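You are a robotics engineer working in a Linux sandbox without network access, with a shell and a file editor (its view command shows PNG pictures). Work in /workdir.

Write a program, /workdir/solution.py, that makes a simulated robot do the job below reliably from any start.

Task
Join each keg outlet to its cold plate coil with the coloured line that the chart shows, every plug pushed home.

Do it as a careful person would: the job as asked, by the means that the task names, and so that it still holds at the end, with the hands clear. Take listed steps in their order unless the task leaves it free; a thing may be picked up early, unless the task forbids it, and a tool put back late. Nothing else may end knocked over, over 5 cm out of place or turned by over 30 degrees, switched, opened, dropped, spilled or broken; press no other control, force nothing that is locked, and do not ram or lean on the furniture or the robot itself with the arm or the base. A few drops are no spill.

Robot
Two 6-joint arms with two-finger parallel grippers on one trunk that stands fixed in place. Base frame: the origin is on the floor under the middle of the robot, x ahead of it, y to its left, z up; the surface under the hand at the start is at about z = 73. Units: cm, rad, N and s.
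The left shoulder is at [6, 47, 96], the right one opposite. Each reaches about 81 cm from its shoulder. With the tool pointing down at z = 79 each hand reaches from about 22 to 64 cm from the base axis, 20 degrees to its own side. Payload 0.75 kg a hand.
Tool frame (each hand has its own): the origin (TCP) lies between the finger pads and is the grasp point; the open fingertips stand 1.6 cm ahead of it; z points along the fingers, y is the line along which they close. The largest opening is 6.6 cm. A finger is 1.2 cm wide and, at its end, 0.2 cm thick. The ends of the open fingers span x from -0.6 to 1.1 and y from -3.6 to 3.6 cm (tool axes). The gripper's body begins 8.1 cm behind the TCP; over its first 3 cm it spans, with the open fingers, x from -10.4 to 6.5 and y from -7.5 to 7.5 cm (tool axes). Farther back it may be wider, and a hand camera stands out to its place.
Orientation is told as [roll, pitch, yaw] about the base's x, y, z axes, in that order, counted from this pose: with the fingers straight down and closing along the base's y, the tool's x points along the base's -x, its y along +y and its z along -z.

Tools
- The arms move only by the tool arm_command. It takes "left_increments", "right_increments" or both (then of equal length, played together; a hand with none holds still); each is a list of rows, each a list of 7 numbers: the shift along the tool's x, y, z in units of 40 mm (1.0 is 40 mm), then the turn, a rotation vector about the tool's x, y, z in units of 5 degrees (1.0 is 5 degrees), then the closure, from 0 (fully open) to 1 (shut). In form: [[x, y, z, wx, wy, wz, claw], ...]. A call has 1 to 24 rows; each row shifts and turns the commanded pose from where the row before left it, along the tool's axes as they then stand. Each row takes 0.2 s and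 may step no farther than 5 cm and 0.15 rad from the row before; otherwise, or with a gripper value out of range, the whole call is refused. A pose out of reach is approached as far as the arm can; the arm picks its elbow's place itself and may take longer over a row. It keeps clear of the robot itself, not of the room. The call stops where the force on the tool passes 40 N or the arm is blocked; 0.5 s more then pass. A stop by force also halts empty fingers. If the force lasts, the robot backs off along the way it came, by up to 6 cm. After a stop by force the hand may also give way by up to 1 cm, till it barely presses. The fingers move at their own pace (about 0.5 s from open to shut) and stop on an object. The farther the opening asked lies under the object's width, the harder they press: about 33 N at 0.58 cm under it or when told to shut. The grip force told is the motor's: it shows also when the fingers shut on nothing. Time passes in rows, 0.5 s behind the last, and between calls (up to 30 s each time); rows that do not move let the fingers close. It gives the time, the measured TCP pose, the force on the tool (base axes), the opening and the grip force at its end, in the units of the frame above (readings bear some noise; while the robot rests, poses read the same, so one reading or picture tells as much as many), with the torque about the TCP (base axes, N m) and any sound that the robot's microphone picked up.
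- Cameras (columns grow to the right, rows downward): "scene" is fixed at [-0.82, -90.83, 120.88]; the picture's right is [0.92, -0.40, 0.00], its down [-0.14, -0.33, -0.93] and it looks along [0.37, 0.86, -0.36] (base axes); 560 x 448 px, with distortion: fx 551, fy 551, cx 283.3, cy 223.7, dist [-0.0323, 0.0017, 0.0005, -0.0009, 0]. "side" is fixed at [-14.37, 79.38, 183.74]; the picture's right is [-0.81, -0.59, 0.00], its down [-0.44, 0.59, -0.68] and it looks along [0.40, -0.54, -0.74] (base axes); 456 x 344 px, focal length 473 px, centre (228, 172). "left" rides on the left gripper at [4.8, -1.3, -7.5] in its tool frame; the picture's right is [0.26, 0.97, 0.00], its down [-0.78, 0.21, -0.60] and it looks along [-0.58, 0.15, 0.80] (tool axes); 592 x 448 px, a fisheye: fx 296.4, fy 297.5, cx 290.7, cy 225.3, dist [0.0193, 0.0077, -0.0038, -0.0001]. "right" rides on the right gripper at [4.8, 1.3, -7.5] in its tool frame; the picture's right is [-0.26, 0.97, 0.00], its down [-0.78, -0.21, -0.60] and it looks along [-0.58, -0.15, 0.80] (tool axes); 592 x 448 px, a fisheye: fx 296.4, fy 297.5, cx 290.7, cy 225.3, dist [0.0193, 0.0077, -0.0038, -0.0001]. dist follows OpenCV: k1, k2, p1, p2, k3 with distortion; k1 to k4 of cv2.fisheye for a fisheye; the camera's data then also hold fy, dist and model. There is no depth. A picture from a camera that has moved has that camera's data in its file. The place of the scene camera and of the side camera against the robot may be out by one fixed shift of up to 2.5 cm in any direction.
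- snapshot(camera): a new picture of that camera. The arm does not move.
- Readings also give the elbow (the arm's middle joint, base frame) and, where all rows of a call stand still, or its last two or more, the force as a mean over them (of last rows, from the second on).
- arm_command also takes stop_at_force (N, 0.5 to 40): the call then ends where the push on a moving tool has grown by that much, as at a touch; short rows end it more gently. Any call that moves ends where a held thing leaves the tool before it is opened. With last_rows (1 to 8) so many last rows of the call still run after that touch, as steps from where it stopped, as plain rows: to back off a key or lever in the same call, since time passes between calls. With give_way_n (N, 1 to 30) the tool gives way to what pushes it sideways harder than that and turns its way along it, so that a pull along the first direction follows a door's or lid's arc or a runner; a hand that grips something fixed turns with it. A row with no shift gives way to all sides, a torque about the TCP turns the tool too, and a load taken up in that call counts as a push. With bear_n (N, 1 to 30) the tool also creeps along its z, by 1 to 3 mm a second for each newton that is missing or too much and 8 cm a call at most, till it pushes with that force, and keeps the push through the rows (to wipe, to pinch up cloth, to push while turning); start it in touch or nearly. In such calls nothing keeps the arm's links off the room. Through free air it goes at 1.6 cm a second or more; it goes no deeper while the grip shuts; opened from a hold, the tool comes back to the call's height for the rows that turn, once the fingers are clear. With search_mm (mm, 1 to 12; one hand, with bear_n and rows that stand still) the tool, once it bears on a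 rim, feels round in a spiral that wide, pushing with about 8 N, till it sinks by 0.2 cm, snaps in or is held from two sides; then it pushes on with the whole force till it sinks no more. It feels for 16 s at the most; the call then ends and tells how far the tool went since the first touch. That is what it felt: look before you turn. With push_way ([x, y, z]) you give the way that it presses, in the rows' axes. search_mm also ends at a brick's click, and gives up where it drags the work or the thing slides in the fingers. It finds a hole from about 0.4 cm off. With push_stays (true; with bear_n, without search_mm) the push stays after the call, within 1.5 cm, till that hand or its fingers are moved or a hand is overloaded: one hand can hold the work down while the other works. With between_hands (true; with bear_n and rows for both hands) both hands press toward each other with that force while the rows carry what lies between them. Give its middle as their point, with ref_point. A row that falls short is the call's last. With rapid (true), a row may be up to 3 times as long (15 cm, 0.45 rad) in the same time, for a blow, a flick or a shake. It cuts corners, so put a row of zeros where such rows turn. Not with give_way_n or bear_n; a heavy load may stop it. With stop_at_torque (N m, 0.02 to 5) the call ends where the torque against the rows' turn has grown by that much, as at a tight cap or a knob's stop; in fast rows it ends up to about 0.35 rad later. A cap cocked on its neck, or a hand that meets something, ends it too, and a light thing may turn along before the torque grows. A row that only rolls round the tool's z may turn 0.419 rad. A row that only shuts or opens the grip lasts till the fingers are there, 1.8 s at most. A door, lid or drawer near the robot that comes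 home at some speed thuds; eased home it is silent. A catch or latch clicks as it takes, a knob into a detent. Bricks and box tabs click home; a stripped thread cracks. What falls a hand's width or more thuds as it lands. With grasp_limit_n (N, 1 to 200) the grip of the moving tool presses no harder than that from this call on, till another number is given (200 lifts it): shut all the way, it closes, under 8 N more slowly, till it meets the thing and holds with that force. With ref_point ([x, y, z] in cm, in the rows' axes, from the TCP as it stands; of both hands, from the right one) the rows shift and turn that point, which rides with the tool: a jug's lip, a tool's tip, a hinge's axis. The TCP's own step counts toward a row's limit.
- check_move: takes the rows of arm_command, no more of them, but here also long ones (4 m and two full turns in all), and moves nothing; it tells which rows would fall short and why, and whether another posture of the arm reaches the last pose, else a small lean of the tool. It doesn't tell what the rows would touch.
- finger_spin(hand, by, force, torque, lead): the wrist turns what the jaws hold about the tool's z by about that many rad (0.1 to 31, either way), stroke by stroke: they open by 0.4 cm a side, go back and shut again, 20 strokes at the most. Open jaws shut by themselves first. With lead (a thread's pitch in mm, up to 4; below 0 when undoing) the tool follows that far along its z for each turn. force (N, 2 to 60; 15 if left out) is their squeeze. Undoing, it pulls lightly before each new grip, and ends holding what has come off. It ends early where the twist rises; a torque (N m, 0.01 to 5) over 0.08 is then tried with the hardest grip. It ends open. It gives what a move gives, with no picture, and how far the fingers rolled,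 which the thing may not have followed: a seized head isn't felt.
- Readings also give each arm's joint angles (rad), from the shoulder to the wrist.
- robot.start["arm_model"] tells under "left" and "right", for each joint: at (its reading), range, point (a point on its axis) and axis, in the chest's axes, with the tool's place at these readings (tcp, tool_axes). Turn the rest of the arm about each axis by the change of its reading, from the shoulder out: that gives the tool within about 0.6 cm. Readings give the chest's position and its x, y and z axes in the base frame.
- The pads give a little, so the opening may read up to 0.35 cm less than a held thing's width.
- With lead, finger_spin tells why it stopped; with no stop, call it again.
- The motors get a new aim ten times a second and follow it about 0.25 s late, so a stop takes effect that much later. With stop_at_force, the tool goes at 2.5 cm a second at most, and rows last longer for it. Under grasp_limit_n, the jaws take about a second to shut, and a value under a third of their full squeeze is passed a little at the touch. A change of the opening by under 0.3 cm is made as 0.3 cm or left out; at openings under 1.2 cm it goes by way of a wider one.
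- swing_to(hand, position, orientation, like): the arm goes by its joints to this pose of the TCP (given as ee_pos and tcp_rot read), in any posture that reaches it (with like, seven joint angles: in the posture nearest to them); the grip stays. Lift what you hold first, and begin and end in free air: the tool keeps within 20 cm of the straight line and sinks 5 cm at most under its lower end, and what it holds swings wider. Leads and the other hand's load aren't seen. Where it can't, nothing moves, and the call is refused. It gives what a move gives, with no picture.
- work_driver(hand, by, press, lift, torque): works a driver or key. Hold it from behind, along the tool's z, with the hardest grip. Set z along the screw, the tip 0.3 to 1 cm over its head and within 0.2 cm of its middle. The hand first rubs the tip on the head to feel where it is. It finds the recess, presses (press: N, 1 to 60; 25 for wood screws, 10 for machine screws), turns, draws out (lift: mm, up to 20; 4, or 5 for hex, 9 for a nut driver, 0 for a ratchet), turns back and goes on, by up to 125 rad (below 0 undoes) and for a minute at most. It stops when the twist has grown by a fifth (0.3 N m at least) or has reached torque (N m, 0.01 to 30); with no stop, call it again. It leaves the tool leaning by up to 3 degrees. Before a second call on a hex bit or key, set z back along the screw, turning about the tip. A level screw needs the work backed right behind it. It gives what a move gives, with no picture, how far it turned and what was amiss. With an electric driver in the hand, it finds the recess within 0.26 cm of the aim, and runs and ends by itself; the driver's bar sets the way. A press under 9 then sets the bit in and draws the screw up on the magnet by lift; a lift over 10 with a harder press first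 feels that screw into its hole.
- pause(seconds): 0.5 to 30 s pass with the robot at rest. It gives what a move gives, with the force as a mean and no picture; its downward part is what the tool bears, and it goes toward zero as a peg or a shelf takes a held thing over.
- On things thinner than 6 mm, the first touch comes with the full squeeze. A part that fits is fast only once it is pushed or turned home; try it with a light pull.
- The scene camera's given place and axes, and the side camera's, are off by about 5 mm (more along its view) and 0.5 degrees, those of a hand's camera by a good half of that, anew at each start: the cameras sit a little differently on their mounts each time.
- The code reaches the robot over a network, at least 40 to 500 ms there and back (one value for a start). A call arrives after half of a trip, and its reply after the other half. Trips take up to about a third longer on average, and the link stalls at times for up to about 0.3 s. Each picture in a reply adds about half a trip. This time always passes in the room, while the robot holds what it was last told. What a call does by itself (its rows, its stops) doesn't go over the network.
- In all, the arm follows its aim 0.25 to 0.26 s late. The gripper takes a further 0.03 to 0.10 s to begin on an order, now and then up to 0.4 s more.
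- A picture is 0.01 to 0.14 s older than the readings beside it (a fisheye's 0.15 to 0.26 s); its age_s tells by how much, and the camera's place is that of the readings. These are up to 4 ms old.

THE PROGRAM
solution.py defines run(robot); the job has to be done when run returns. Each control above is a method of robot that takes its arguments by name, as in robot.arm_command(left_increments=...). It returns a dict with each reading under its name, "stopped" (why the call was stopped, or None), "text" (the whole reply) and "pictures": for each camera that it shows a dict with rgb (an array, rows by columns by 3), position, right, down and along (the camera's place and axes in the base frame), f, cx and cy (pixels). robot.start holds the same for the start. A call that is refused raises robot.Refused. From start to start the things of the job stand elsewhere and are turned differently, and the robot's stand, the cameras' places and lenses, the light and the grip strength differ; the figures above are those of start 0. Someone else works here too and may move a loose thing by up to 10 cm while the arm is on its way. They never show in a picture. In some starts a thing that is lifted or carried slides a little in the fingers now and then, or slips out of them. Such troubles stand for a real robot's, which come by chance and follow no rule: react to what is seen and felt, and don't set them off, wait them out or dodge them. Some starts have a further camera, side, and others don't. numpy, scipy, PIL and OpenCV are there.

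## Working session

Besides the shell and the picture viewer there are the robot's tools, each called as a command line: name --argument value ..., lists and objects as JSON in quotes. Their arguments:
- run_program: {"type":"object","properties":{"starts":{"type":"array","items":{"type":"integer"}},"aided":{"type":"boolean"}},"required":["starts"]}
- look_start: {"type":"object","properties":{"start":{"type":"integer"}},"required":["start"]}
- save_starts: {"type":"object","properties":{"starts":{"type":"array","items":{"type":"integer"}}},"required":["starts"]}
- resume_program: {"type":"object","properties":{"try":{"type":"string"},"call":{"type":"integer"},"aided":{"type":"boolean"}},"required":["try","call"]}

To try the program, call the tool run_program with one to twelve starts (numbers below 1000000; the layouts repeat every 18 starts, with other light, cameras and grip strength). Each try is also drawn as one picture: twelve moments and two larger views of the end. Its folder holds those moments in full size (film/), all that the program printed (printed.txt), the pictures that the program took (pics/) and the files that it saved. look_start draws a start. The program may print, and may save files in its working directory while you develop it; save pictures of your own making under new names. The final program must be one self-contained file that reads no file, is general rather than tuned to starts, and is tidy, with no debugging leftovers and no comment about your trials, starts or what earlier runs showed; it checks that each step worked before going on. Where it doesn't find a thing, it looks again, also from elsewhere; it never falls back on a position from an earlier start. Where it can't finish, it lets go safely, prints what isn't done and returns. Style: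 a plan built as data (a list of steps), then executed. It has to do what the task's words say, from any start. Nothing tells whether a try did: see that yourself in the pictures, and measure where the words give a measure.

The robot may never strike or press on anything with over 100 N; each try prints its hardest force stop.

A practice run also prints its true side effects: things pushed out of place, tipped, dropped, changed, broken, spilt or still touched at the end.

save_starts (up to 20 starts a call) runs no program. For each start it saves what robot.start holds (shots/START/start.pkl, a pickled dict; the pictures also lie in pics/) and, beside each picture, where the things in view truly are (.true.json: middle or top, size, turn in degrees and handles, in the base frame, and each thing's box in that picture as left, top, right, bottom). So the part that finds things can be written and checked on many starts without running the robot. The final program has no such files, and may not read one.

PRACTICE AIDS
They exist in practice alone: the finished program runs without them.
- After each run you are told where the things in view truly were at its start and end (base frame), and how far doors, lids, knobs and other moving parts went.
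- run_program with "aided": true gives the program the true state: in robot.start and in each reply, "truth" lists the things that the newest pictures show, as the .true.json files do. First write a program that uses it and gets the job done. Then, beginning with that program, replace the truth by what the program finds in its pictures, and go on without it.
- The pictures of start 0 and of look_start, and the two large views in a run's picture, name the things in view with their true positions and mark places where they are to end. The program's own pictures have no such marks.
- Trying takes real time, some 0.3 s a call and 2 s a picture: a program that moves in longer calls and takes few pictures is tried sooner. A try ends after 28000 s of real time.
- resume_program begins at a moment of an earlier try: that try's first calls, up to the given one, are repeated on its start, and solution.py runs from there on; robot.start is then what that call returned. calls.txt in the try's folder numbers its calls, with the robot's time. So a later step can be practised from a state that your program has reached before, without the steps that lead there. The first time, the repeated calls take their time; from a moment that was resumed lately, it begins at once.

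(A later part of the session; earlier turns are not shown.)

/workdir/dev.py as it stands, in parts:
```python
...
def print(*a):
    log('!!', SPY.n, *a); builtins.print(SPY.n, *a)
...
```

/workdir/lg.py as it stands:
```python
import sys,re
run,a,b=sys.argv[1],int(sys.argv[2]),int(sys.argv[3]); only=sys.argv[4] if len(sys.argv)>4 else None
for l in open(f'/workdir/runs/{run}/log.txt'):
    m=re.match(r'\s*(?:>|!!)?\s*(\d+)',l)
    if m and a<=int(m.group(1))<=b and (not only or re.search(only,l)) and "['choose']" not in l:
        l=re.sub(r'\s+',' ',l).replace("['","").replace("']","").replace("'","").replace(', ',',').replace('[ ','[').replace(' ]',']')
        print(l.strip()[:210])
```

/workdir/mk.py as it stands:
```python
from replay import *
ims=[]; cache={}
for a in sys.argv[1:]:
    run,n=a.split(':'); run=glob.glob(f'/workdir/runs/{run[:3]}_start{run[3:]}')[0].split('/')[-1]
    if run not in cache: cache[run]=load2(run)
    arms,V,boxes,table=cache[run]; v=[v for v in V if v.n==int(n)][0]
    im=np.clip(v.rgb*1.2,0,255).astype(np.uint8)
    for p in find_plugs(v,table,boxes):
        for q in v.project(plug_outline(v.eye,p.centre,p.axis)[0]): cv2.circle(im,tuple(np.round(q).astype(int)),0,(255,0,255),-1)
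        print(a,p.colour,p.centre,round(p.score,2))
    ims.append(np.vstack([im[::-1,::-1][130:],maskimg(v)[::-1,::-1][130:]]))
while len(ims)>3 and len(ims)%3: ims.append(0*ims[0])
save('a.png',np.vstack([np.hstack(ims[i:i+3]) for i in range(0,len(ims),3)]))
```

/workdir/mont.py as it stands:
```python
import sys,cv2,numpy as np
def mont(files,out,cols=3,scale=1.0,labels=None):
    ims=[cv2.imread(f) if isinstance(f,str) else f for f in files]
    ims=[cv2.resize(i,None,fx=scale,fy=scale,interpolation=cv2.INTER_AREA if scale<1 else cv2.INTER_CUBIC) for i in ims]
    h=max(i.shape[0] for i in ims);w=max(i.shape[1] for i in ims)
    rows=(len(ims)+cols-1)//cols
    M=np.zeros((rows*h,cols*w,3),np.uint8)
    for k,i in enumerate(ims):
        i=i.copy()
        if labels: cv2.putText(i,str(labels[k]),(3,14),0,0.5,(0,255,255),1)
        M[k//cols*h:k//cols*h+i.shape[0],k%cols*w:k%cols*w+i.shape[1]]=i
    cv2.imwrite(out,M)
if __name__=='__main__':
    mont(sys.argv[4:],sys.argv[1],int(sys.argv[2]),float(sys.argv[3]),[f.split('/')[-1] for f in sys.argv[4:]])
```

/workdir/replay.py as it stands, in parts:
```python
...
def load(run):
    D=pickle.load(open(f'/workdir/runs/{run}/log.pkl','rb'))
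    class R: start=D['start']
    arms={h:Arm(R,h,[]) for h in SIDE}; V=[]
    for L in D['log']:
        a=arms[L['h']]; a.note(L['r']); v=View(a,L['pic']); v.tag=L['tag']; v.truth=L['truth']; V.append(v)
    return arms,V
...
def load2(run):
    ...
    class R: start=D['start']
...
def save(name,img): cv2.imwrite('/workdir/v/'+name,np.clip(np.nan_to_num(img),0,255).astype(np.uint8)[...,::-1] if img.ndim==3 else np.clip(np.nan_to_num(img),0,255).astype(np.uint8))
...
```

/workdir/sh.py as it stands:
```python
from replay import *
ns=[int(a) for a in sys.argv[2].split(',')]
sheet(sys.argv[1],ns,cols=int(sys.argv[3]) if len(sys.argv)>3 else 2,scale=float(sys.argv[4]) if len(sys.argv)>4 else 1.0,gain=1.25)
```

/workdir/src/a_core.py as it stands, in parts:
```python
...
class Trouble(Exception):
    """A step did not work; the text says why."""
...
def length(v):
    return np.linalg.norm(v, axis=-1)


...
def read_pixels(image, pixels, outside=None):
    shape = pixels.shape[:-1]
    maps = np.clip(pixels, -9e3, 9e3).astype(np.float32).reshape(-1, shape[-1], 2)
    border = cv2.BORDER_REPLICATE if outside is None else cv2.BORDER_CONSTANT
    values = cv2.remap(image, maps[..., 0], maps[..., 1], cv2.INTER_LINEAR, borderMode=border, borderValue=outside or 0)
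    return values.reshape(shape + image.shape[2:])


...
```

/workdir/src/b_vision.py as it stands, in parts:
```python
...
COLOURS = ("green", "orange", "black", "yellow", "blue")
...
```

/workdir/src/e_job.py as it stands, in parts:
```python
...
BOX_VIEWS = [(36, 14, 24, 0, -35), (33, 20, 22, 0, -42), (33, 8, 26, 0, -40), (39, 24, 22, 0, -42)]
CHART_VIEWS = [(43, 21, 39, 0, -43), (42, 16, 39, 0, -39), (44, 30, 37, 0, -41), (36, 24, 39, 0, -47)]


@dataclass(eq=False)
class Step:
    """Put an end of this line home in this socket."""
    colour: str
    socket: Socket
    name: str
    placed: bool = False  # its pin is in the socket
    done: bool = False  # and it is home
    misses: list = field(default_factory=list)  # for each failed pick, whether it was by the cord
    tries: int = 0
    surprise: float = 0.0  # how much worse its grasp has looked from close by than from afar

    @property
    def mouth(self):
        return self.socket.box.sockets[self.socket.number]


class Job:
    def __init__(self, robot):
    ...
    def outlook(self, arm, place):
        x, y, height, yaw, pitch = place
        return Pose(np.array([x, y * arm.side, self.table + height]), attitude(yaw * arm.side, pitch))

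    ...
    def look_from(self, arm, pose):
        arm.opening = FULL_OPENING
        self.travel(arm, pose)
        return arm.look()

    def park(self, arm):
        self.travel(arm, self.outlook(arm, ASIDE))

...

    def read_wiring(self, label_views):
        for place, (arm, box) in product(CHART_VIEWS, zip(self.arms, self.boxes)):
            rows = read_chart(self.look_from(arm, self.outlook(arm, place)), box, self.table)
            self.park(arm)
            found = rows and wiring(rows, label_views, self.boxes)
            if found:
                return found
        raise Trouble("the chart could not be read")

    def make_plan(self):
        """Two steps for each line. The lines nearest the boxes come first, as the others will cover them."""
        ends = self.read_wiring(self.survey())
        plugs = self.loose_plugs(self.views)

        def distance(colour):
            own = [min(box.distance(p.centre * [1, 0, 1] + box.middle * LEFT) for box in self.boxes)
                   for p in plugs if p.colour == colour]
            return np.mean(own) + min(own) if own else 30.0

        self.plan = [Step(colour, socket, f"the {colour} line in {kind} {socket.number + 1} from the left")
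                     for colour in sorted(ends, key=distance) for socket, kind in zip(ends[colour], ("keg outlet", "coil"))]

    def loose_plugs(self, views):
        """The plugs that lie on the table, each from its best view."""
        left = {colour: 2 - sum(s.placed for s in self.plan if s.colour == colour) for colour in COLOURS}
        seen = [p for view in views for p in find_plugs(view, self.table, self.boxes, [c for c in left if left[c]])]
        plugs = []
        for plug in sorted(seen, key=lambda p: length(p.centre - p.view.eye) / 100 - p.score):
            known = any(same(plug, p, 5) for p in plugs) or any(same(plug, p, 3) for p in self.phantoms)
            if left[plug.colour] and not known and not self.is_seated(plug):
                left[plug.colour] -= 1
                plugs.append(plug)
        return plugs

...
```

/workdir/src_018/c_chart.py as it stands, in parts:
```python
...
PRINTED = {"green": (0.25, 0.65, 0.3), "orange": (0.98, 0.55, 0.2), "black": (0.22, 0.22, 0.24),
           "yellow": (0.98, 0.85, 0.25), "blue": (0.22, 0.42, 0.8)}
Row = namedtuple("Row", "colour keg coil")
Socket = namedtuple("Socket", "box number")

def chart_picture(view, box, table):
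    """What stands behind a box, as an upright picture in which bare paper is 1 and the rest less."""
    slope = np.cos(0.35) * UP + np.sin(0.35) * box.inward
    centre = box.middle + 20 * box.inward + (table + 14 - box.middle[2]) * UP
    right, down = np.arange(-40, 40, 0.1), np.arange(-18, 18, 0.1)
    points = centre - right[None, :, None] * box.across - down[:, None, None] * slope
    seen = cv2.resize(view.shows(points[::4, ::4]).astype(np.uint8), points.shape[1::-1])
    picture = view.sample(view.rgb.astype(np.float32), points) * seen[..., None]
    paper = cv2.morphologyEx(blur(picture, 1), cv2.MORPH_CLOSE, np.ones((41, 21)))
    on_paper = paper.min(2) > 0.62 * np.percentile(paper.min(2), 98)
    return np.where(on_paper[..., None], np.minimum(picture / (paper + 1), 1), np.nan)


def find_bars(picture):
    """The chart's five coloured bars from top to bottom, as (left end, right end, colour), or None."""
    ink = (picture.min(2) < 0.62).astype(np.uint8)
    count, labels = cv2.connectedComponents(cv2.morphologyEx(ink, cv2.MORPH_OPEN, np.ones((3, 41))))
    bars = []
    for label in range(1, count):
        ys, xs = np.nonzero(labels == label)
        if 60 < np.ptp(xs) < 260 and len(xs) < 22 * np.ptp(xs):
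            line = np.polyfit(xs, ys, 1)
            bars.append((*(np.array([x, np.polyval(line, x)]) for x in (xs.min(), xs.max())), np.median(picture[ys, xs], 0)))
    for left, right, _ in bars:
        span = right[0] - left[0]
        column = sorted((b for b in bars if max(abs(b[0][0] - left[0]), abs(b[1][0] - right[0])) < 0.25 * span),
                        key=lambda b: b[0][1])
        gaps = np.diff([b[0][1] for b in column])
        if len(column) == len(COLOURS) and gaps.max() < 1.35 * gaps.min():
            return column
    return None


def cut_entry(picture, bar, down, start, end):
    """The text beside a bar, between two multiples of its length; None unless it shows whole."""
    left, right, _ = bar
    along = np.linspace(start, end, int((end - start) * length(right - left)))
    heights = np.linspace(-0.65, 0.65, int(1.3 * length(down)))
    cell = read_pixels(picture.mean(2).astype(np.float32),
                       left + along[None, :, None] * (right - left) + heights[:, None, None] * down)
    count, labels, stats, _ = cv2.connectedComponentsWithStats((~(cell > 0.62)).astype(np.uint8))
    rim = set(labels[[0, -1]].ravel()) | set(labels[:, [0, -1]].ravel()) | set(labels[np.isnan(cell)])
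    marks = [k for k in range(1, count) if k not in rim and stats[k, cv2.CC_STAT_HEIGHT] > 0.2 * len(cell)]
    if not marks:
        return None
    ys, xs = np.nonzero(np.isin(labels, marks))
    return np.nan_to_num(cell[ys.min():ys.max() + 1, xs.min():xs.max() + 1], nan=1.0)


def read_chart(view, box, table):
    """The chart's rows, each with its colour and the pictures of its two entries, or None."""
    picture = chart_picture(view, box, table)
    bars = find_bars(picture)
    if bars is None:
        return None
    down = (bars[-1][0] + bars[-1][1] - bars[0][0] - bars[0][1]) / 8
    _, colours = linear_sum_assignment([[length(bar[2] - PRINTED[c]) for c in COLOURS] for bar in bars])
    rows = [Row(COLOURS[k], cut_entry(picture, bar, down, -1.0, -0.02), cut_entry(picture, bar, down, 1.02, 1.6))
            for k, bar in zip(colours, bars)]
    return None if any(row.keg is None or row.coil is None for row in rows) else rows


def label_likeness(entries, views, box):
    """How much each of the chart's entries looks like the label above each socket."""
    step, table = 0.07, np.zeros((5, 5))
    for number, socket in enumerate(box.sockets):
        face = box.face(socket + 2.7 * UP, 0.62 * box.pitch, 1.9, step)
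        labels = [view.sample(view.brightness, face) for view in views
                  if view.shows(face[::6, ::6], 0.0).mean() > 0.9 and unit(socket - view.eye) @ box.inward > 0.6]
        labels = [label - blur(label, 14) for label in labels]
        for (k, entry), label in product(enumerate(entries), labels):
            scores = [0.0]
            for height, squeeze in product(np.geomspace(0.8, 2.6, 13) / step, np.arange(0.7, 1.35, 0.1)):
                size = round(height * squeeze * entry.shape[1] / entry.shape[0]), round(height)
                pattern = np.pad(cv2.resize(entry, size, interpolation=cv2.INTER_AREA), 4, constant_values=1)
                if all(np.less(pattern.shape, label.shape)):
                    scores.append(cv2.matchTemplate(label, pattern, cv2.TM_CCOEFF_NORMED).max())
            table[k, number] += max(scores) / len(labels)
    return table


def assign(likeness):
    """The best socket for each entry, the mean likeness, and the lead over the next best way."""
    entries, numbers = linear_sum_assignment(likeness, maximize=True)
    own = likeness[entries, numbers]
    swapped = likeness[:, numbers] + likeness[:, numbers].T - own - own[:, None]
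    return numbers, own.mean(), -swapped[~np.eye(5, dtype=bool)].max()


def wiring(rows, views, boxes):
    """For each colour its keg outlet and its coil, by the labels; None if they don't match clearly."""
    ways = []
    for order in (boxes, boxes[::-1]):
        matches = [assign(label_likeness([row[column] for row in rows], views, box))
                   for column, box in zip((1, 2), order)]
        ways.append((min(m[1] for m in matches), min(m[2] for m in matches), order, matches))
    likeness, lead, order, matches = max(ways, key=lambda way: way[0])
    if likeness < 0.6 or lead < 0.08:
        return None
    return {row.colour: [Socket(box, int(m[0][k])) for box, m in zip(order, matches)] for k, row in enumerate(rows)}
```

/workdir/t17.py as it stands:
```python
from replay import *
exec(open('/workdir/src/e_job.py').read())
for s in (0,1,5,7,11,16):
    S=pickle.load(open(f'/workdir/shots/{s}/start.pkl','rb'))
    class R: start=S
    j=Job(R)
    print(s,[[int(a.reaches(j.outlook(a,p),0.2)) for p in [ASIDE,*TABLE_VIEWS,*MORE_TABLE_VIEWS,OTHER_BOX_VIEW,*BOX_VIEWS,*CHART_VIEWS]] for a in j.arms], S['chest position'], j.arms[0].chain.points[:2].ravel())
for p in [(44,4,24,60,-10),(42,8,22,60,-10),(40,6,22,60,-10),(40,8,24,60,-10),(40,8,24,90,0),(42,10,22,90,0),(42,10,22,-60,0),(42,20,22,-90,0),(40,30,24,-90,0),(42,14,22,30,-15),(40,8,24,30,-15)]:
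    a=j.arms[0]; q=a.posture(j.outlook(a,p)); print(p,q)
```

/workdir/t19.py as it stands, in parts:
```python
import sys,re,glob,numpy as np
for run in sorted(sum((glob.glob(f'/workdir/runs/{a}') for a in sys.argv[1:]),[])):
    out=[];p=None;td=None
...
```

```bash
cd /workdir && python lg.py 019_start1 0 52 '^>' | cut -c1-200; tail -n1 runs/019_start1/log.txt | cut -c1-600; python - <<'EOF'
import pickle
D=pickle.load(open('/workdir/runs/019_start1/views.pkl','rb')); print([(L['n'],L['h'][0]) for L in D['views']])
EOF
python sh.py 019_start1 4,6,8,16,18,28,31 4 0.7
```

```text
> 26 calibrate () -> (72.83,0.10)
> 26 calibrate () -> (72.88,0.12)
> 50 recover () -> None
> 51 recover () -> None
boxes [(array([52.76,  9.64, 77.32]), np.float64(0.034209449028428665), np.float64(4.988801562257736)), (array([ 52.79, -19.31,  77.3 ]), np.float64(0.01874155235899159), np.float64(4.993093658040745))] 72.87830584030239 [array([ 0.41, -0.28,  0.61, -0.98,  1.05, -0.88]), array([ 0.04,  0.07,  0.18,  0.61,  1.17, -1.49])] [array([-0.02,  0.02, -0.35,  0.  , -0.  ,  0.  ]), array([-0.12,  0.23,  0.13, -0.  , -0.  , -0.  ])]
[(4, 'l'), (6, 'l'), (8, 'l'), (10, 'l'), (12, 'l'), (14, 'l'), (16, 'r'), (18, 'r'), (20, 'r'), (22, 'r'), (24, 'r'), (26, 'r'), (28, 'l'), (31, 'r'), (34, 'l'), (37, 'r'), (40, 'l'), (43, 'r'), (46, 'l'), (49, 'r')]
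```

View /workdir/v/a.png

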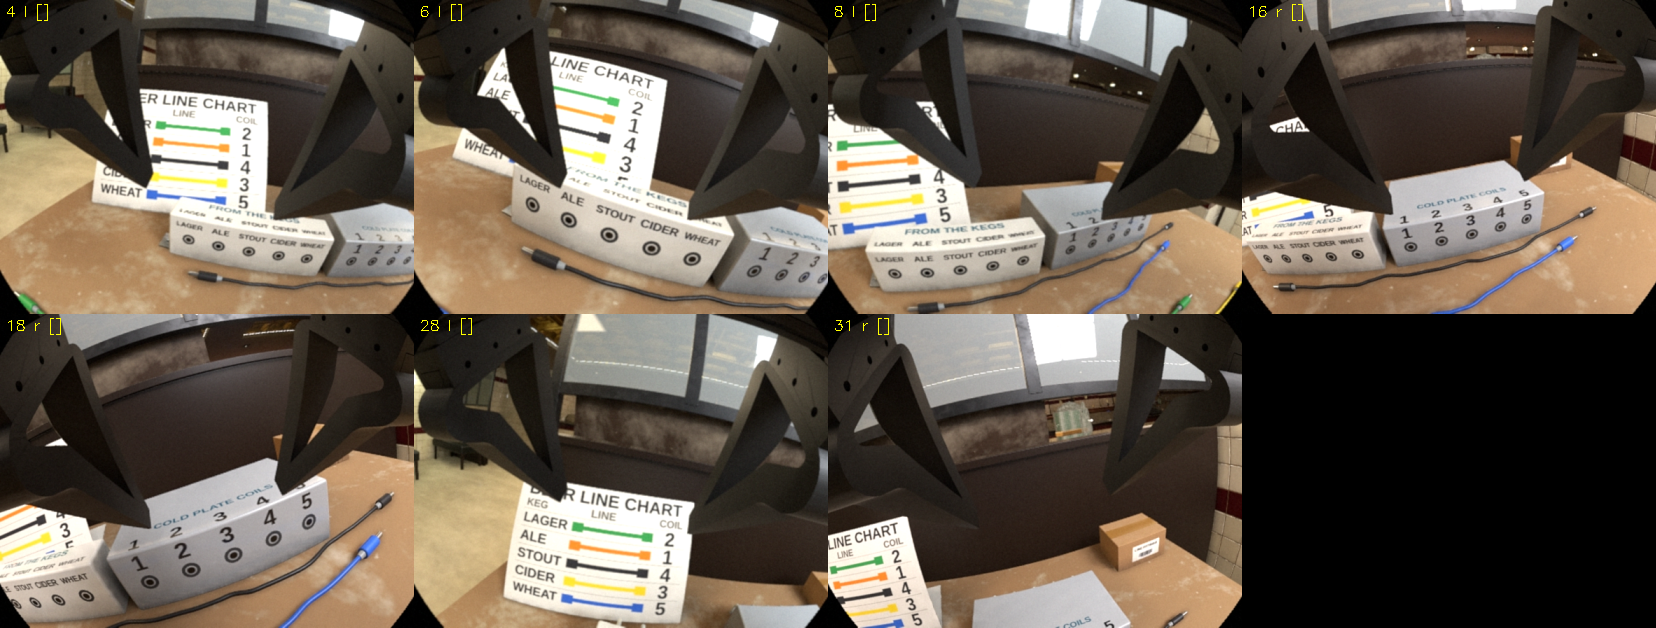

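```bash
cd /workdir && cat > t20.py <<'EOF'
from replay import *
arms,V,boxes,table=load2(sys.argv[1]); ims=[]
for v in V:
    if v.n in (28,34,40,46):
        pic=chart_picture(v,boxes[0],table); bars=find_bars(pic); rows=read_chart(v,boxes[0],table)
        print(v.n,bars and [b[2] for b in bars],rows is not None)
        ims.append(np.hstack([np.nan_to_num(pic)*255,np.repeat((pic.min(2)<0.62)[...,None]*255,3,2)]))
save('a.png',np.vstack(ims[:2]))
EOF
python t20.py 019_start1
```

```text
28 None False
34 None False
40 None False
46 [array([0.34, 0.66, 0.41], dtype=float32), array([0.95, 0.61, 0.31], dtype=float32), array([0.28, 0.27, 0.28], dtype=float32), array([0.99, 0.92, 0.36], dtype=float32), array([0.33, 0.48, 0.84], dtype=float32)] False
```

View /workdir/v/a.png

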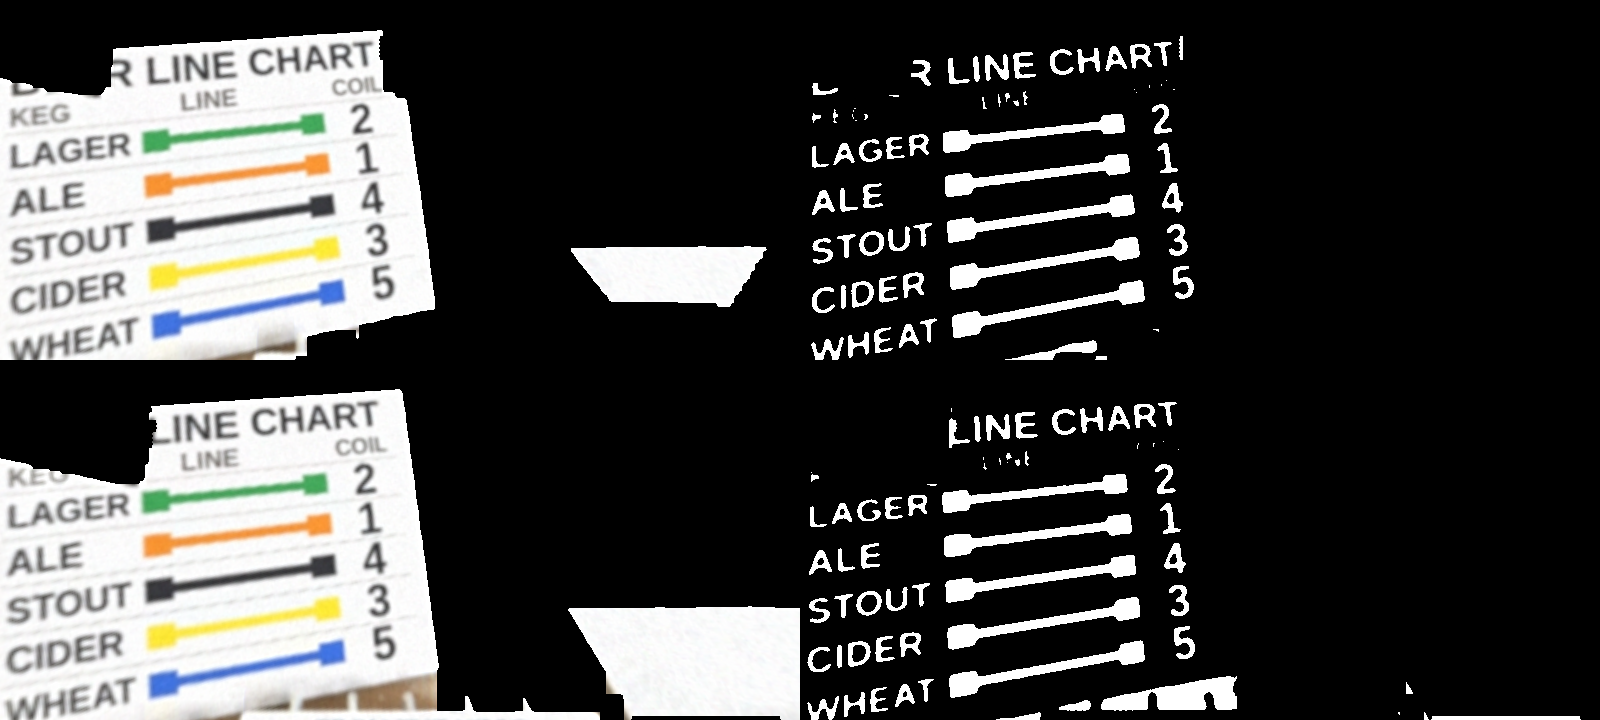

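```bash
cd /workdir && ls shots/1/pics; python - <<'EOF'
import cv2,numpy as np,glob
ims=[]
for s in range(18):
    f=glob.glob(f'/workdir/shots/{s}/pics/*scene.png')[0]
    im=cv2.resize(cv2.imread(f)[60:400],None,fx=0.5,fy=0.5,interpolation=cv2.INTER_AREA); cv2.putText(im,str(s),(3,14),0,0.5,(0,255,255),1); ims.append(im)
cv2.imwrite('/workdir/v/a.png',np.vstack([np.hstack(ims[i:i+6]) for i in range(0,18,6)]))
EOF
```

```text
000_left.json
000_left.png
000_left.true.json
000_right.json
000_right.png
000_right.true.json
000_scene.json
000_scene.png
000_scene.true.json
000_side.json
000_side.png
000_side.true.json
```

View /workdir/v/a.png

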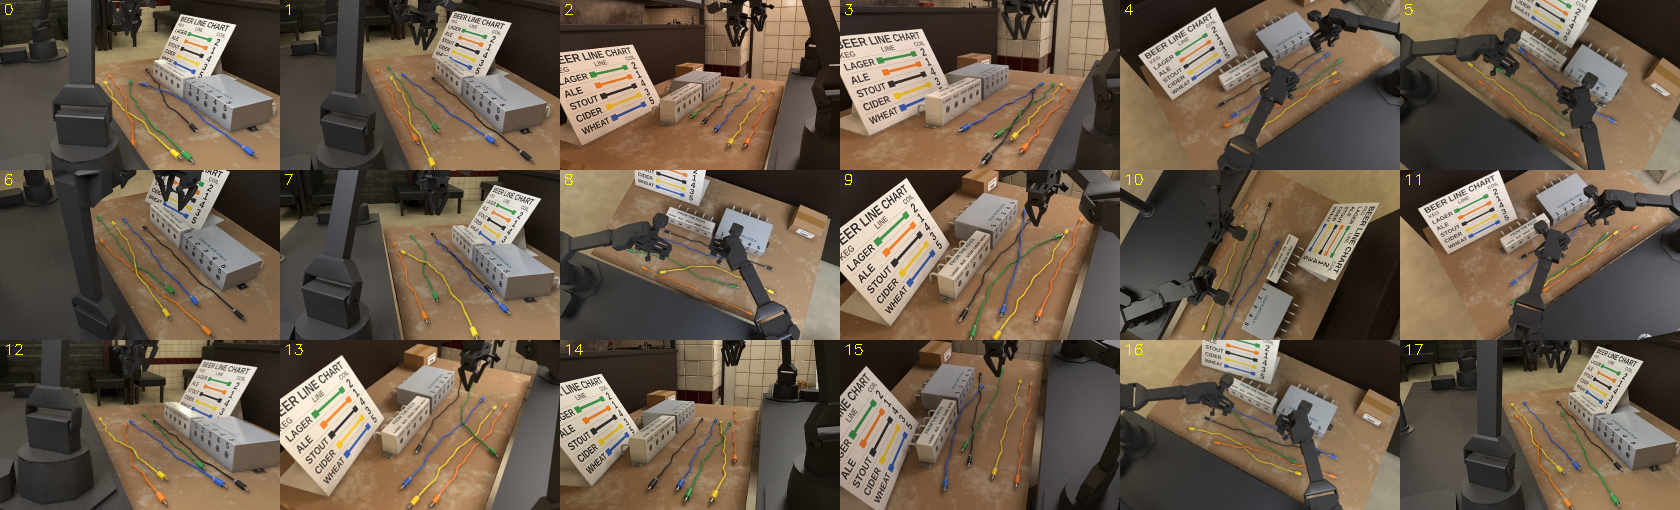

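```bash
cd /workdir && python - <<'EOF'
p='src/c_chart.py'; s=open(p).read()
def rep(a,b,new):
    global s
    i=s.index(a); j=s.index(b,i) if b else len(s)
    s=s[:i]+new+s[j:]
def sub(a,b):
    global s
    assert s.count(a)==1,(a,s.count(a))
    s=s.replace(a,b)
sub("np.arange(-40, 40, 0.1), np.arange(-18, 18, 0.1)","np.arange(-60, 60, 0.1), np.arange(-22, 26, 0.1)")
sub("np.ones((3, 41))","np.ones((2, 15))")
sub("if 60 < np.ptp(xs) < 260 and len(xs) < 22 * np.ptp(xs):","if 60 < np.ptp(xs) < 300 and len(xs) < 24 * np.ptp(xs):")
rep("def cut_entry(","    count, labels, stats",'''def cut_entry(picture, bars, row, start, end):
    """The text in a row, between two multiples of its bar's length; None unless it shows whole."""
    ends = np.array([bar[:2] for bar in bars])
    perspective, _ = cv2.findHomography(np.array([(x, y) for y in range(len(bars)) for x in (0.0, 1.0)]), ends.reshape(-1, 2))
    along = np.linspace(start, end, int((end - start) * length(ends[:, 1] - ends[:, 0]).mean()))
    heights = row + np.linspace(-0.65, 0.65, int(1.3 * length(np.diff(ends, axis=0)).mean()))
    cell = read_pixels(picture.mean(2).astype(np.float32), cv2.perspectiveTransform(np.dstack(np.meshgrid(along, heights)), perspective))
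''')
rep("    down = (bars[-1]","    return None if any",'''    _, colours = linear_sum_assignment([[length(bar[2] - PRINTED[c]) for c in COLOURS] for bar in bars])
    rows = [Row(COLOURS[k], cut_entry(picture, bars, row, -1.0, -0.02), cut_entry(picture, bars, row, 1.02, 1.6))
            for row, k in enumerate(colours)]
''')
open(p,'w').write(s)
EOF
cat > t20.py <<'EOF'
from replay import *
ims=[]
for run in sorted(sum((glob.glob(f'/workdir/runs/{a}') for a in sys.argv[1:]),[])):
    run=run.split('/')[-1]
    arms,V,boxes,table=load2(run)
    C=[v for v in V if v.tool.p[2]>108 and v.arm.hand=='left' and v.n<60 and not v.ctx]
    up=[v for v in V if v.n<27 and -v.tool.R[0,2]<-0.5]
    for v in C:
        rows=read_chart(v,boxes[0],table)
        if rows is None: print(run,v.n,'none',find_bars(chart_picture(v,boxes[0],table)) is not None); continue
        m=[assign(label_likeness([r[c] for r in rows],up,b)) for c,b in zip((1,2),boxes)]
        print(run,v.n,[r.colour[:3] for r in rows],[(a,round(b,2),round(c,2)) for a,b,c in m].__repr__().replace('array','').replace('np.float64',''))
EOF
python t20.py '019_*' '018_*' '017_*'
```

```text
017_start0 20 ['gre', 'ora', 'bla', 'yel', 'blu'] [(([0, 1, 2, 3, 4]), (0.87), (0.48)), (([1, 0, 3, 2, 4]), (0.95), (0.42))]
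017_start3 20 none True
017_start3 26 ['gre', 'ora', 'bla', 'yel', 'blu'] [(([0, 1, 2, 3, 4]), (0.82), (0.34)), (([1, 0, 3, 2, 4]), (0.9), (0.31))]
017_start7 20 ['gre', 'ora', 'bla', 'yel', 'blu'] [(([0, 1, 2, 3, 4]), (0.89), (0.3)), (([1, 0, 3, 2, 4]), (0.94), (0.34))]
018_start3 28 none True
018_start3 34 none True
018_start3 40 ['gre', 'ora', 'bla', 'yel', 'blu'] [(([0, 1, 2, 3, 4]), (0.84), (0.39)), (([1, 0, 3, 2, 4]), (0.91), (0.36))]
018_start5 28 ['gre', 'ora', 'bla', 'yel', 'blu'] [(([0, 1, 2, 3, 4]), (0.86), (0.44)), (([1, 0, 3, 2, 4]), (0.95), (0.41))]
019_start1 28 ['gre', 'ora', 'bla', 'yel', 'blu'] [(([0, 1, 2, 3, 4]), (0.86), (0.31)), (([1, 0, 3, 2, 4]), (0.94), (0.36))]
019_start1 34 ['gre', 'ora', 'bla', 'yel', 'blu'] [(([0, 1, 2, 3, 4]), (0.87), (0.32)), (([1, 0, 3, 2, 4]), (0.94), (0.36))]
019_start1 40 none True
019_start1 46 ['gre', 'ora', 'bla', 'yel', 'blu'] [(([0, 1, 2, 3, 4]), (0.87), (0.31)), (([1, 0, 3, 2, 4]), (0.94), (0.35))]
019_start2 28 ['gre', 'ora', 'bla', 'yel', 'blu'] [(([0, 1, 2, 3, 4]), (0.88), (0.32)), (([1, 0, 3, 2, 4]), (0.93), (0.38))]
019_start4 28 ['gre', 'ora', 'bla', 'yel', 'blu'] [(([0, 1, 2, 3, 4]), (0.9), (0.45)), (([1, 0, 3, 2, 4]), (0.95), (0.42))]
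019_start5 28 ['gre', 'ora', 'bla', 'yel', 'blu'] [(([0, 1, 2, 3, 4]), (0.87), (0.44)), (([1, 0, 3, 2, 4]), (0.95), (0.41))]
019_start6 28 ['gre', 'ora', 'bla', 'yel', 'blu'] [(([0, 1, 2, 3, 4]), (0.85), (0.41)), (([1, 0, 3, 2, 4]), (0.95), (0.4))]
019_start8 28 ['gre', 'ora', 'bla', 'yel', 'blu'] [(([0, 1, 2, 3, 4]), (0.89), (0.45)), (([1, 0, 3, 2, 4]), (0.89), (0.27))]
```

```bash
cd /workdir && cat > t21.py <<'EOF'
from replay import *
ims=[]
for run,n in (('017_start3',20),('018_start3',28),('018_start3',34),('019_start1',40)):
    arms,V,boxes,table=load2(run); v=[v for v in V if v.n==n][0]
    pic=chart_picture(v,boxes[0],table); bars=find_bars(pic)
    print([[cut_entry(pic,bars,r,*e) is not None for r in range(5)] for e in ((-1,-0.02),(1.02,1.6))])
    ims.append(np.hstack([cv2.resize(v.rgb[::-1,::-1],(400,300)),cv2.resize(np.nan_to_num(pic)*255,(750,300))]))
save('a.png',np.vstack(ims))
EOF
python t21.py
```

```text
[[True, True, True, True, True], [True, True, True, True, False]]
[[True, True, True, True, True], [True, True, True, True, False]]
[[True, True, True, True, True], [False, True, True, True, True]]
[[True, True, True, True, True], [False, True, True, True, True]]
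```

View /workdir/v/a.png

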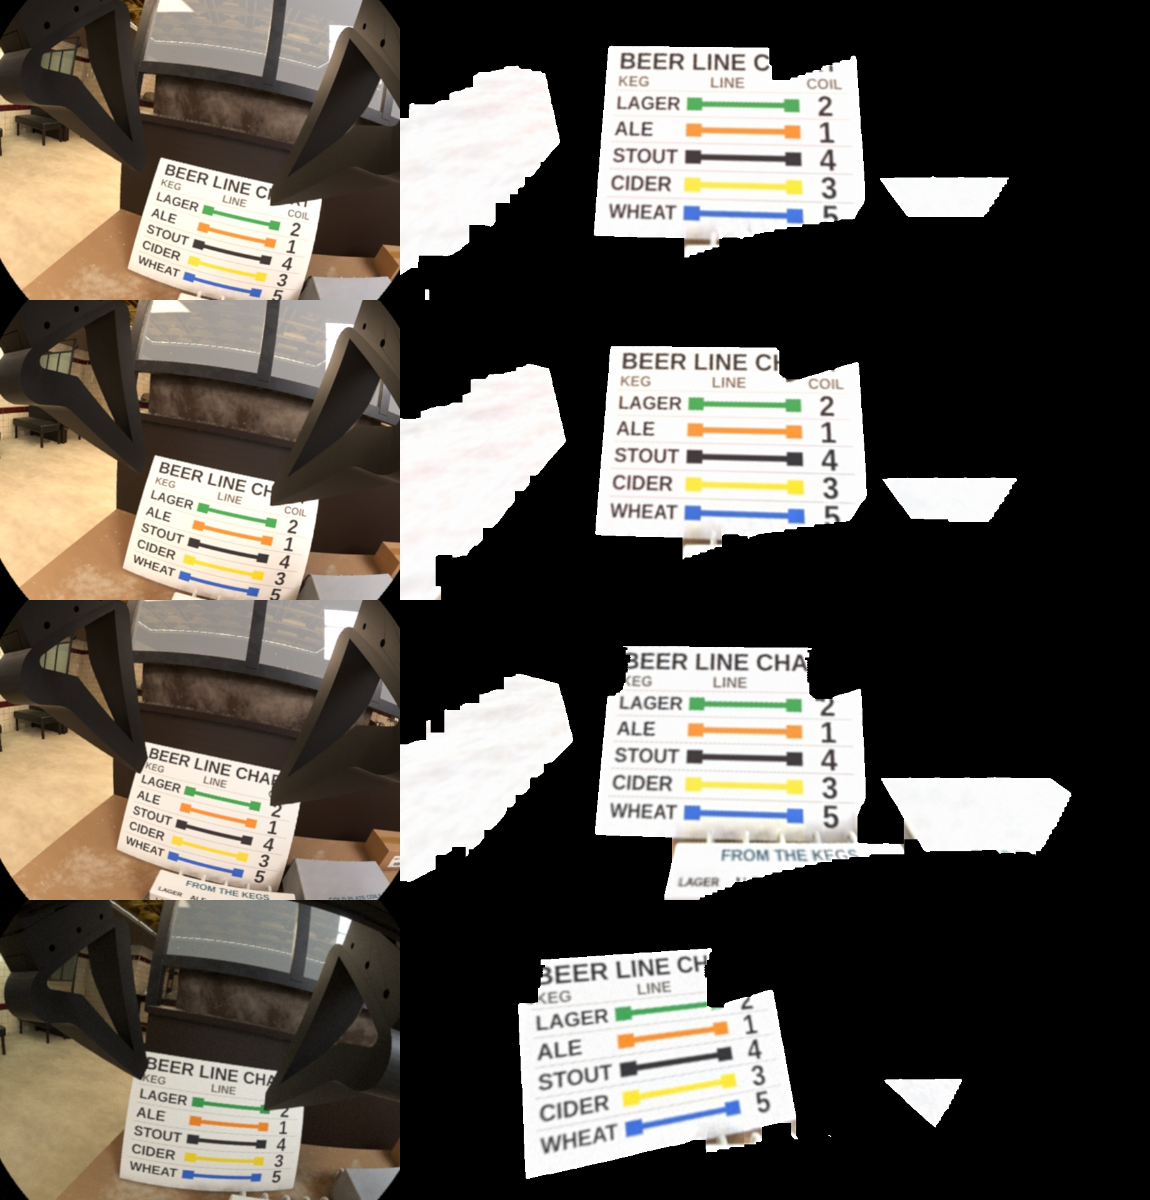

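```bash
cd /workdir && python - <<'EOF'
p='src/c_chart.py'; s=open(p).read()
def rep(a,b,new):
    global s
    i=s.index(a); j=s.index(b,i) if b else len(s)
    s=s[:i]+new+s[j:]
def sub(a,b):
    global s
    assert s.count(a)==1,(a,s.count(a))
    s=s.replace(a,b)
sub('''Row = namedtuple("Row", "colour keg coil")\n''','''COLUMNS = {"keg outlet": (-1.0, -0.02), "coil": (1.02, 1.6)}  # where they begin and end, in lengths of a bar\n''')
rep("def read_chart(","def label_likeness(",'''def read_chart(view, box, table):
    """The pictures of the chart's entries that show whole, by their line's colour and their column."""
    picture = chart_picture(view, box, table)
    bars = find_bars(picture)
    if bars is None:
        return {}
    _, colours = linear_sum_assignment([[length(bar[2] - PRINTED[c]) for c in COLOURS] for bar in bars])
    entries = {(COLOURS[k], column): cut_entry(picture, bars, row, *span)
               for (row, k), (column, span) in product(enumerate(colours), COLUMNS.items())}
    return {key: entry for key, entry in entries.items() if entry is not None}


''')
rep("def wiring(",None,'''def wiring(entries, views, boxes):
    """The socket for each of the chart's entries, by the labels; None if they don't match clearly."""
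    ways = []
    for order in (boxes, boxes[::-1]):
        matches = [assign(label_likeness([entries[colour, column] for colour in COLOURS], views, box))
                   for column, box in zip(COLUMNS, order)]
        ways.append((min(m[1] for m in matches), min(m[2] for m in matches), order, matches))
    likeness, lead, order, matches = max(ways, key=lambda way: way[0])
    if likeness < 0.6 or lead < 0.08:
        return None
    return {(colour, column): Socket(box, int(number)) for column, box, match in zip(COLUMNS, order, matches)
            for colour, number in zip(COLOURS, match[0])}


''')
open(p,'w').write(s)
p='src/e_job.py'; s=open(p).read()
rep("    def read_wiring(","        raise Trouble(\"the chart could",'''    def read_wiring(self, label_views):
        entries = {}
        for place, (arm, box) in product(CHART_VIEWS, zip(self.arms, self.boxes)):
            entries.update(read_chart(self.look_from(arm, self.outlook(arm, place)), box, self.table))
            self.park(arm)
            sockets = len(entries) == len(COLOURS) * len(COLUMNS) and wiring(entries, label_views, self.boxes)
            if sockets:
                return sockets
''')
sub("ends = self.read_wiring","sockets = self.read_wiring")
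rep("        self.plan = [Step(colour, socket","    def loose_plugs",'''        self.plan = [Step(colour, column, sockets[colour, column])
                     for colour, column in product(sorted(COLOURS, key=distance), COLUMNS)]

''')
sub('''    socket: Socket
    name: str
''','''    column: str
    socket: Socket
''')
sub('''    @property
    def mouth(self):''','''    @property
    def name(self):
        return f"the {self.colour} line's plug for its {self.column}"

    @property
    def mouth(self):''')
rep("CHART_VIEWS =","\n\n@dataclass","""CHART_VIEWS = [(38, 22, 40, 0, -44), (42, 16, 39, 0, -39), (44, 30, 37, 0, -41), (34, 26, 39, 0, -49),
               (34, 14, 40, 15, -45), (36, 34, 40, -10, -44)]
""")
open(p,'w').write(s)
EOF
python t17.py | head -2 | cut -c1-200; python lg.py 019_start2 380 900 '^> \d+ (choose|loose_plugs|resting|pick|near|aim)|^!!' | grep -v "loose_plugs () -> (\(orange\|green\|black\)" | cut -c1-200 | head -70
```

```text
> 384 loose_plugs () -> (yellow[30.65 25.9 73.56] ax[0.02 1. -0.01] 0.87,orange[26.02 24.17 73.56] ax[0.04 1. -0.01] 0.85,yellow[28.73 -34.72 73.55] ax[0.1 -0.99 -0.01] 0.72,orange[24.22 -36.63 73.56]
> 384 choose () -> (<yellow R3>,G(cost 0.0 left [30.63 25.05 74.48] z[0.01 0.31 -0.95] open 3.0 cord False direct True yellow[30.65 25.9 73.56] ax[0.02 1. -0.01] 0.87))
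> 387 near_find (view387) -> yellow[30.67 25.92 73.71] ax[0.01 1. -0.03] 0.96
> 387 aim_grasp (<yellow R3>) -> G(cost 0.0 left [30.66 25.13 74.48] z[0. 0.31 -0.95] open 3.0 cord False direct True yellow[30.67 25.92 73.71] ax[0.01 1. -0.03] 0.96)
> 394 pick () -> yellow[-0.28 -0.07 1.12] ax[-0.95 -0.01 0.33] 0.00
> 433 choose () -> (<yellow R2>,G(cost 0.0 right [28.24 -39.79 74.48] z[0.04 -0.31 -0.95] open 3.0 cord False direct True yellow[28.36 -40.63 73.56] ax[0.14 -0.99 -0.01] 0.57))
> 436 near_find (view436) -> None
> 438 near_find (view438) -> None
!! 438 Trouble with the yellow line in coil 3 from the left: the plug is not where it was seen.
> 487 choose () -> (<orange R0>,G(cost 1.6 right [24.41 -35.78 74.75] z[-0.16 -0.31 -0.94] open 3.0 cord False direct True orange[24.22 -36.72 73.56] ax[0.01 -1. -0.01] 0.60))
> 490 near_find (view490) -> orange[24.35 -36.56 73.77] ax[0.01 -1. -0.04] 0.77
> 491 aim_grasp (<orange R0>) -> G(cost 1.2 right [24.51 -35.7 74.75] z[-0.16 -0.31 -0.94] open 3.0 cord False direct True orange[24.35 -36.56 73.77] ax[0.01 -1. -0.04] 0.77)
> 498 pick () -> orange[-0.42 0.04 1.44] ax[-0.95 0. 0.31] 0.00
> 574 choose () -> (<orange L1>,G(cost 0.2 left [26.72 25.99 74.46] z[0.08 0.21 -0.97] open 3.0 cord False direct True orange[26.98 26.71 73.55] ax[0.34 0.94 -0.01] 0.94))
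> 577 near_find (view577) -> orange[26.94 26.67 73.67] ax[0.32 0.95 -0.03] 0.95
> 578 aim_grasp (<orange L1>) -> G(cost 0.2 left [26.71 25.97 74.46] z[0.07 0.21 -0.97] open 3.0 cord False direct True orange[26.94 26.67 73.67] ax[0.32 0.95 -0.03] 0.95)
> 585 pick () -> orange[-0.7 -0.08 1.11] ax[-0.97 0.01 0.23] 0.00
> 620 loose_plugs () -> ()
> 623 loose_plugs () -> ()
> 626 loose_plugs () -> ()
> 629 loose_plugs () -> ()
> 632 loose_plugs () -> ()
> 635 loose_plugs () -> ()
> 638 loose_plugs () -> ()
> 641 loose_plugs () -> ()
> 644 loose_plugs () -> ()
> 647 loose_plugs () -> ()
> 650 loose_plugs () -> ()
> 653 loose_plugs () -> ()
> 656 loose_plugs () -> ()
> 657 choose () -> (<yellow R2>,G(cost 14.2 right [28.97 -41.3 74.37] z[0. 0. -1.] open 2.0 cord True direct False None))
> 664 aim_grasp (<yellow R2>) -> G(cost 14.5 right [27.47 -37.24 74.37] z[0. 0. -1.] open 2.0 cord True direct False None)
> 670 pick () -> None
> 670 resting_place (<yellow R2>) -> P[41. -44. 74.37]
> 685 loose_plugs () -> ()
> 688 loose_plugs () -> ()
> 691 loose_plugs () -> ()
> 694 loose_plugs () -> ()
> 697 loose_plugs () -> ()
> 700 loose_plugs () -> ()
> 703 loose_plugs () -> ()
> 706 loose_plugs () -> ()
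> 709 loose_plugs () -> ()
> 712 loose_plugs () -> ()
> 715 loose_plugs () -> ()
> 718 loose_plugs () -> ()
> 721 loose_plugs () -> ()
> 721 choose () -> (<yellow R2>,G(cost 13.5 right [36.45 -52.4 74.37] z[0. 0. -1.] open 2.0 cord True direct False None))
> 726 aim_grasp (<yellow R2>) -> G(cost 14.0 right [39.07 -48.44 74.37] z[0. 0. -1.] open 2.0 cord True direct False None)
> 732 pick () -> None
> 732 resting_place (<yellow R2>) -> P[45. -42. 74.37]
> 747 loose_plugs () -> ()
> 750 loose_plugs () -> ()
> 753 loose_plugs () -> ()
> 756 loose_plugs () -> ()
> 759 loose_plugs () -> ()
> 762 loose_plugs () -> ()
> 765 loose_plugs () -> ()
> 768 loose_plugs () -> ()
> 771 loose_plugs () -> ()
> 774 loose_plugs () -> ()
> 777 loose_plugs () -> ()
> 780 loose_plugs () -> ()
> 783 loose_plugs () -> ()
> 783 choose () -> (<yellow R2>,G(cost 14.0 right [45.19 -49.88 74.37] z[0. 0. -1.] open 2.0 cord True direct False None))
> 791 aim_grasp (<yellow R2>) -> G(cost 14.6 right [47.83 -44.01 74.37] z[0. 0. -1.] open 2.0 cord True direct False None)
> 797 pick () -> None
> 797 resting_place (<yellow R2>) -> P[41. -44. 74.37]
> 812 loose_plugs () -> (yellow[19.51 -42.61 73.56] ax[-0.99 0.1 0.] 0.52)
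> 815 choose () -> (<yellow R2>,G(cost 8.3 right [26.62 -42.38 74.37] z[0. 0. -1.] open 2.0 cord True direct False yellow[19.51 -42.61 73.56] ax[-0.99 0.1 0.] 0.52))Traceback (most recent call last):
  File "/workdir/t17.py", line 6, in <module>
    j=Job(R)
  File "<string>", line 44, in __init__
AttributeError: type object 'R' has no attribute 'Refused'
```

```bash
cd /workdir && sed -i 's/class R: start=S/class R: start=S; Refused=KeyError/' t17.py && python t17.py | head -1 | cut -c1-200; python - <<'EOF'
import pickle
D=pickle.load(open('/workdir/runs/019_start2/views.pkl','rb')); last=None
for L in D['views']:
    if L['n']>380 and L['truth']:
        p=[t['centre'] for t in L['truth'] if t['name']=='yellow line plug' and t['centre'][0]<52]
        if p and p!=last: print(L['n'],L['ctx'][-1:],p); last=p
EOF
python mk.py 0192:431 0192:436 0192:438
```

```text
0 [[1, 1, 1, 1, 1, 1, 1, 1, 1, 1, 1, 1, 1, 1, 1, 1, 1, 1, 1, 1], [1, 1, 1, 1, 1, 1, 1, 1, 1, 1, 1, 1, 1, 1, 1, 1, 1, 1, 1, 1]] [-0.0, -0.01, 95.98] [ 6.   46.99 91.17  6.   46.99 95.98]
382 ['choose'] [[30.8, 25.7, 73.8], [29.1, -34.9, 73.8]]
394 ['sight'] [[30.7, 25.7, 77.0], [29.0, -34.7, 73.8]]
398 ['sight'] [[47.3, -0.5, 77.2], [28.8, -40.6, 73.8]]
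400 ['sight'] [[48.9, -0.5, 77.4], [28.8, -40.6, 73.8]]
423 ['check_seat'] [[28.8, -40.7, 73.8]]
498 ['sight'] [[28.8, -41.1, 73.8]]
679 ['choose'] [[37.6, -51.6, 73.8]]
741 ['choose'] [[46.1, -49.7, 74.0]]
806 ['choose'] [[20.0, -42.1, 73.8]]
841 ['choose'] [[12.4, -19.2, 53.0]]
902 ['choose'] [[12.4, -18.8, 52.8]]
970 ['check_seat'] [[48.6, -0.3, 74.9], [11.6, -25.9, 54.2]]
1024 ['choose'] [[45.3, 22.3, 73.8], [11.6, -9.1, 54.2]]
1040 ['sight'] [[45.3, 22.4, 76.8], [11.6, -9.1, 54.2]]
1043 ['sight'] [[46.8, -0.4, 76.8], [16.2, -3.7, 42.2]]
1045 ['sight'] [[48.7, -0.9, 77.4], [15.4, -2.9, 44.2]]
1067 ['check_seat'] [[12.0, -1.1, 48.9]]
1135 ['choose'] [[13.2, 4.8, 50.4]]
1196 ['choose'] [[13.1, 3.0, 50.4]]
1257 ['choose'] [[13.1, 1.2, 50.2]]
1321 ['choose'] [[13.1, 1.1, 50.3]]
1384 ['check_seat'] [[13.2, -0.8, 50.3]]Traceback (most recent call last):
  File "/workdir/mk.py", line 6, in <module>
    arms,V,boxes,table=cache[run]; v=[v for v in V if v.n==int(n)][0]
                                     ~~~~~~~~~~~~~~~~~~~~~~~~~~~~~^^^
IndexError: list index out of range
```

View /workdir/v/a.png

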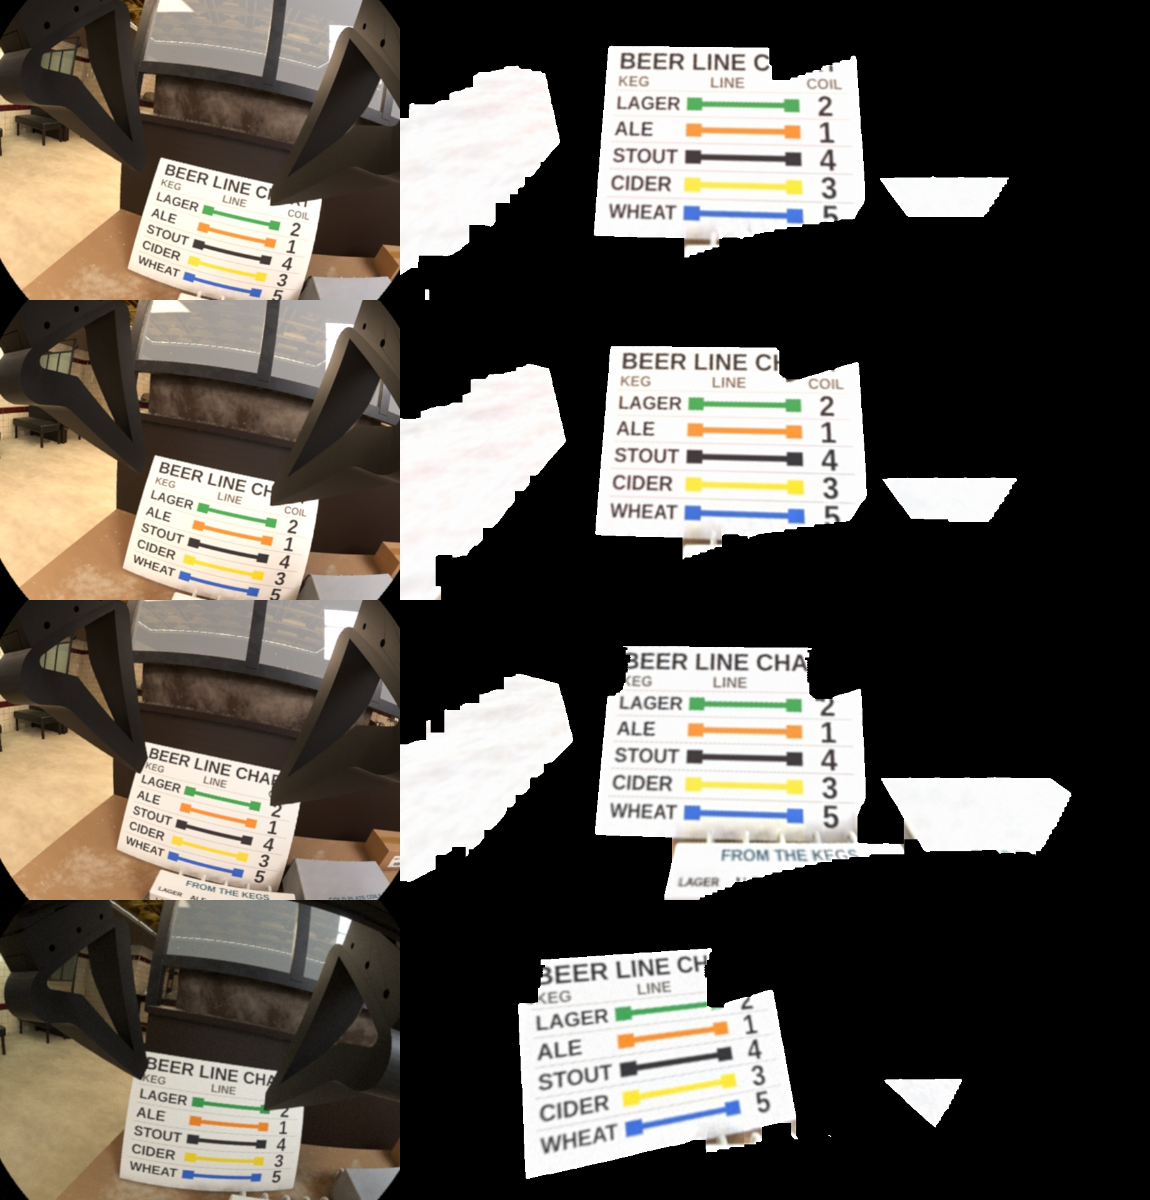

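```bash
cd /workdir && sed -i "s/v=\[v for v in V if v.n==int(n)\]\[0\]/v=min(V,key=lambda v:abs(v.n-int(n)))/" mk.py && python mk.py 0192:433 0192:436 0192:438
```

```text
0192:433 blue [ 54.36 -36.41  73.56] 0.61
0192:433 orange [ 24.24 -36.69  73.56] 0.57
0192:433 yellow [ 28.36 -40.63  73.56] 0.57
0192:436 orange [ 24.39 -36.6   73.84] 0.58
```

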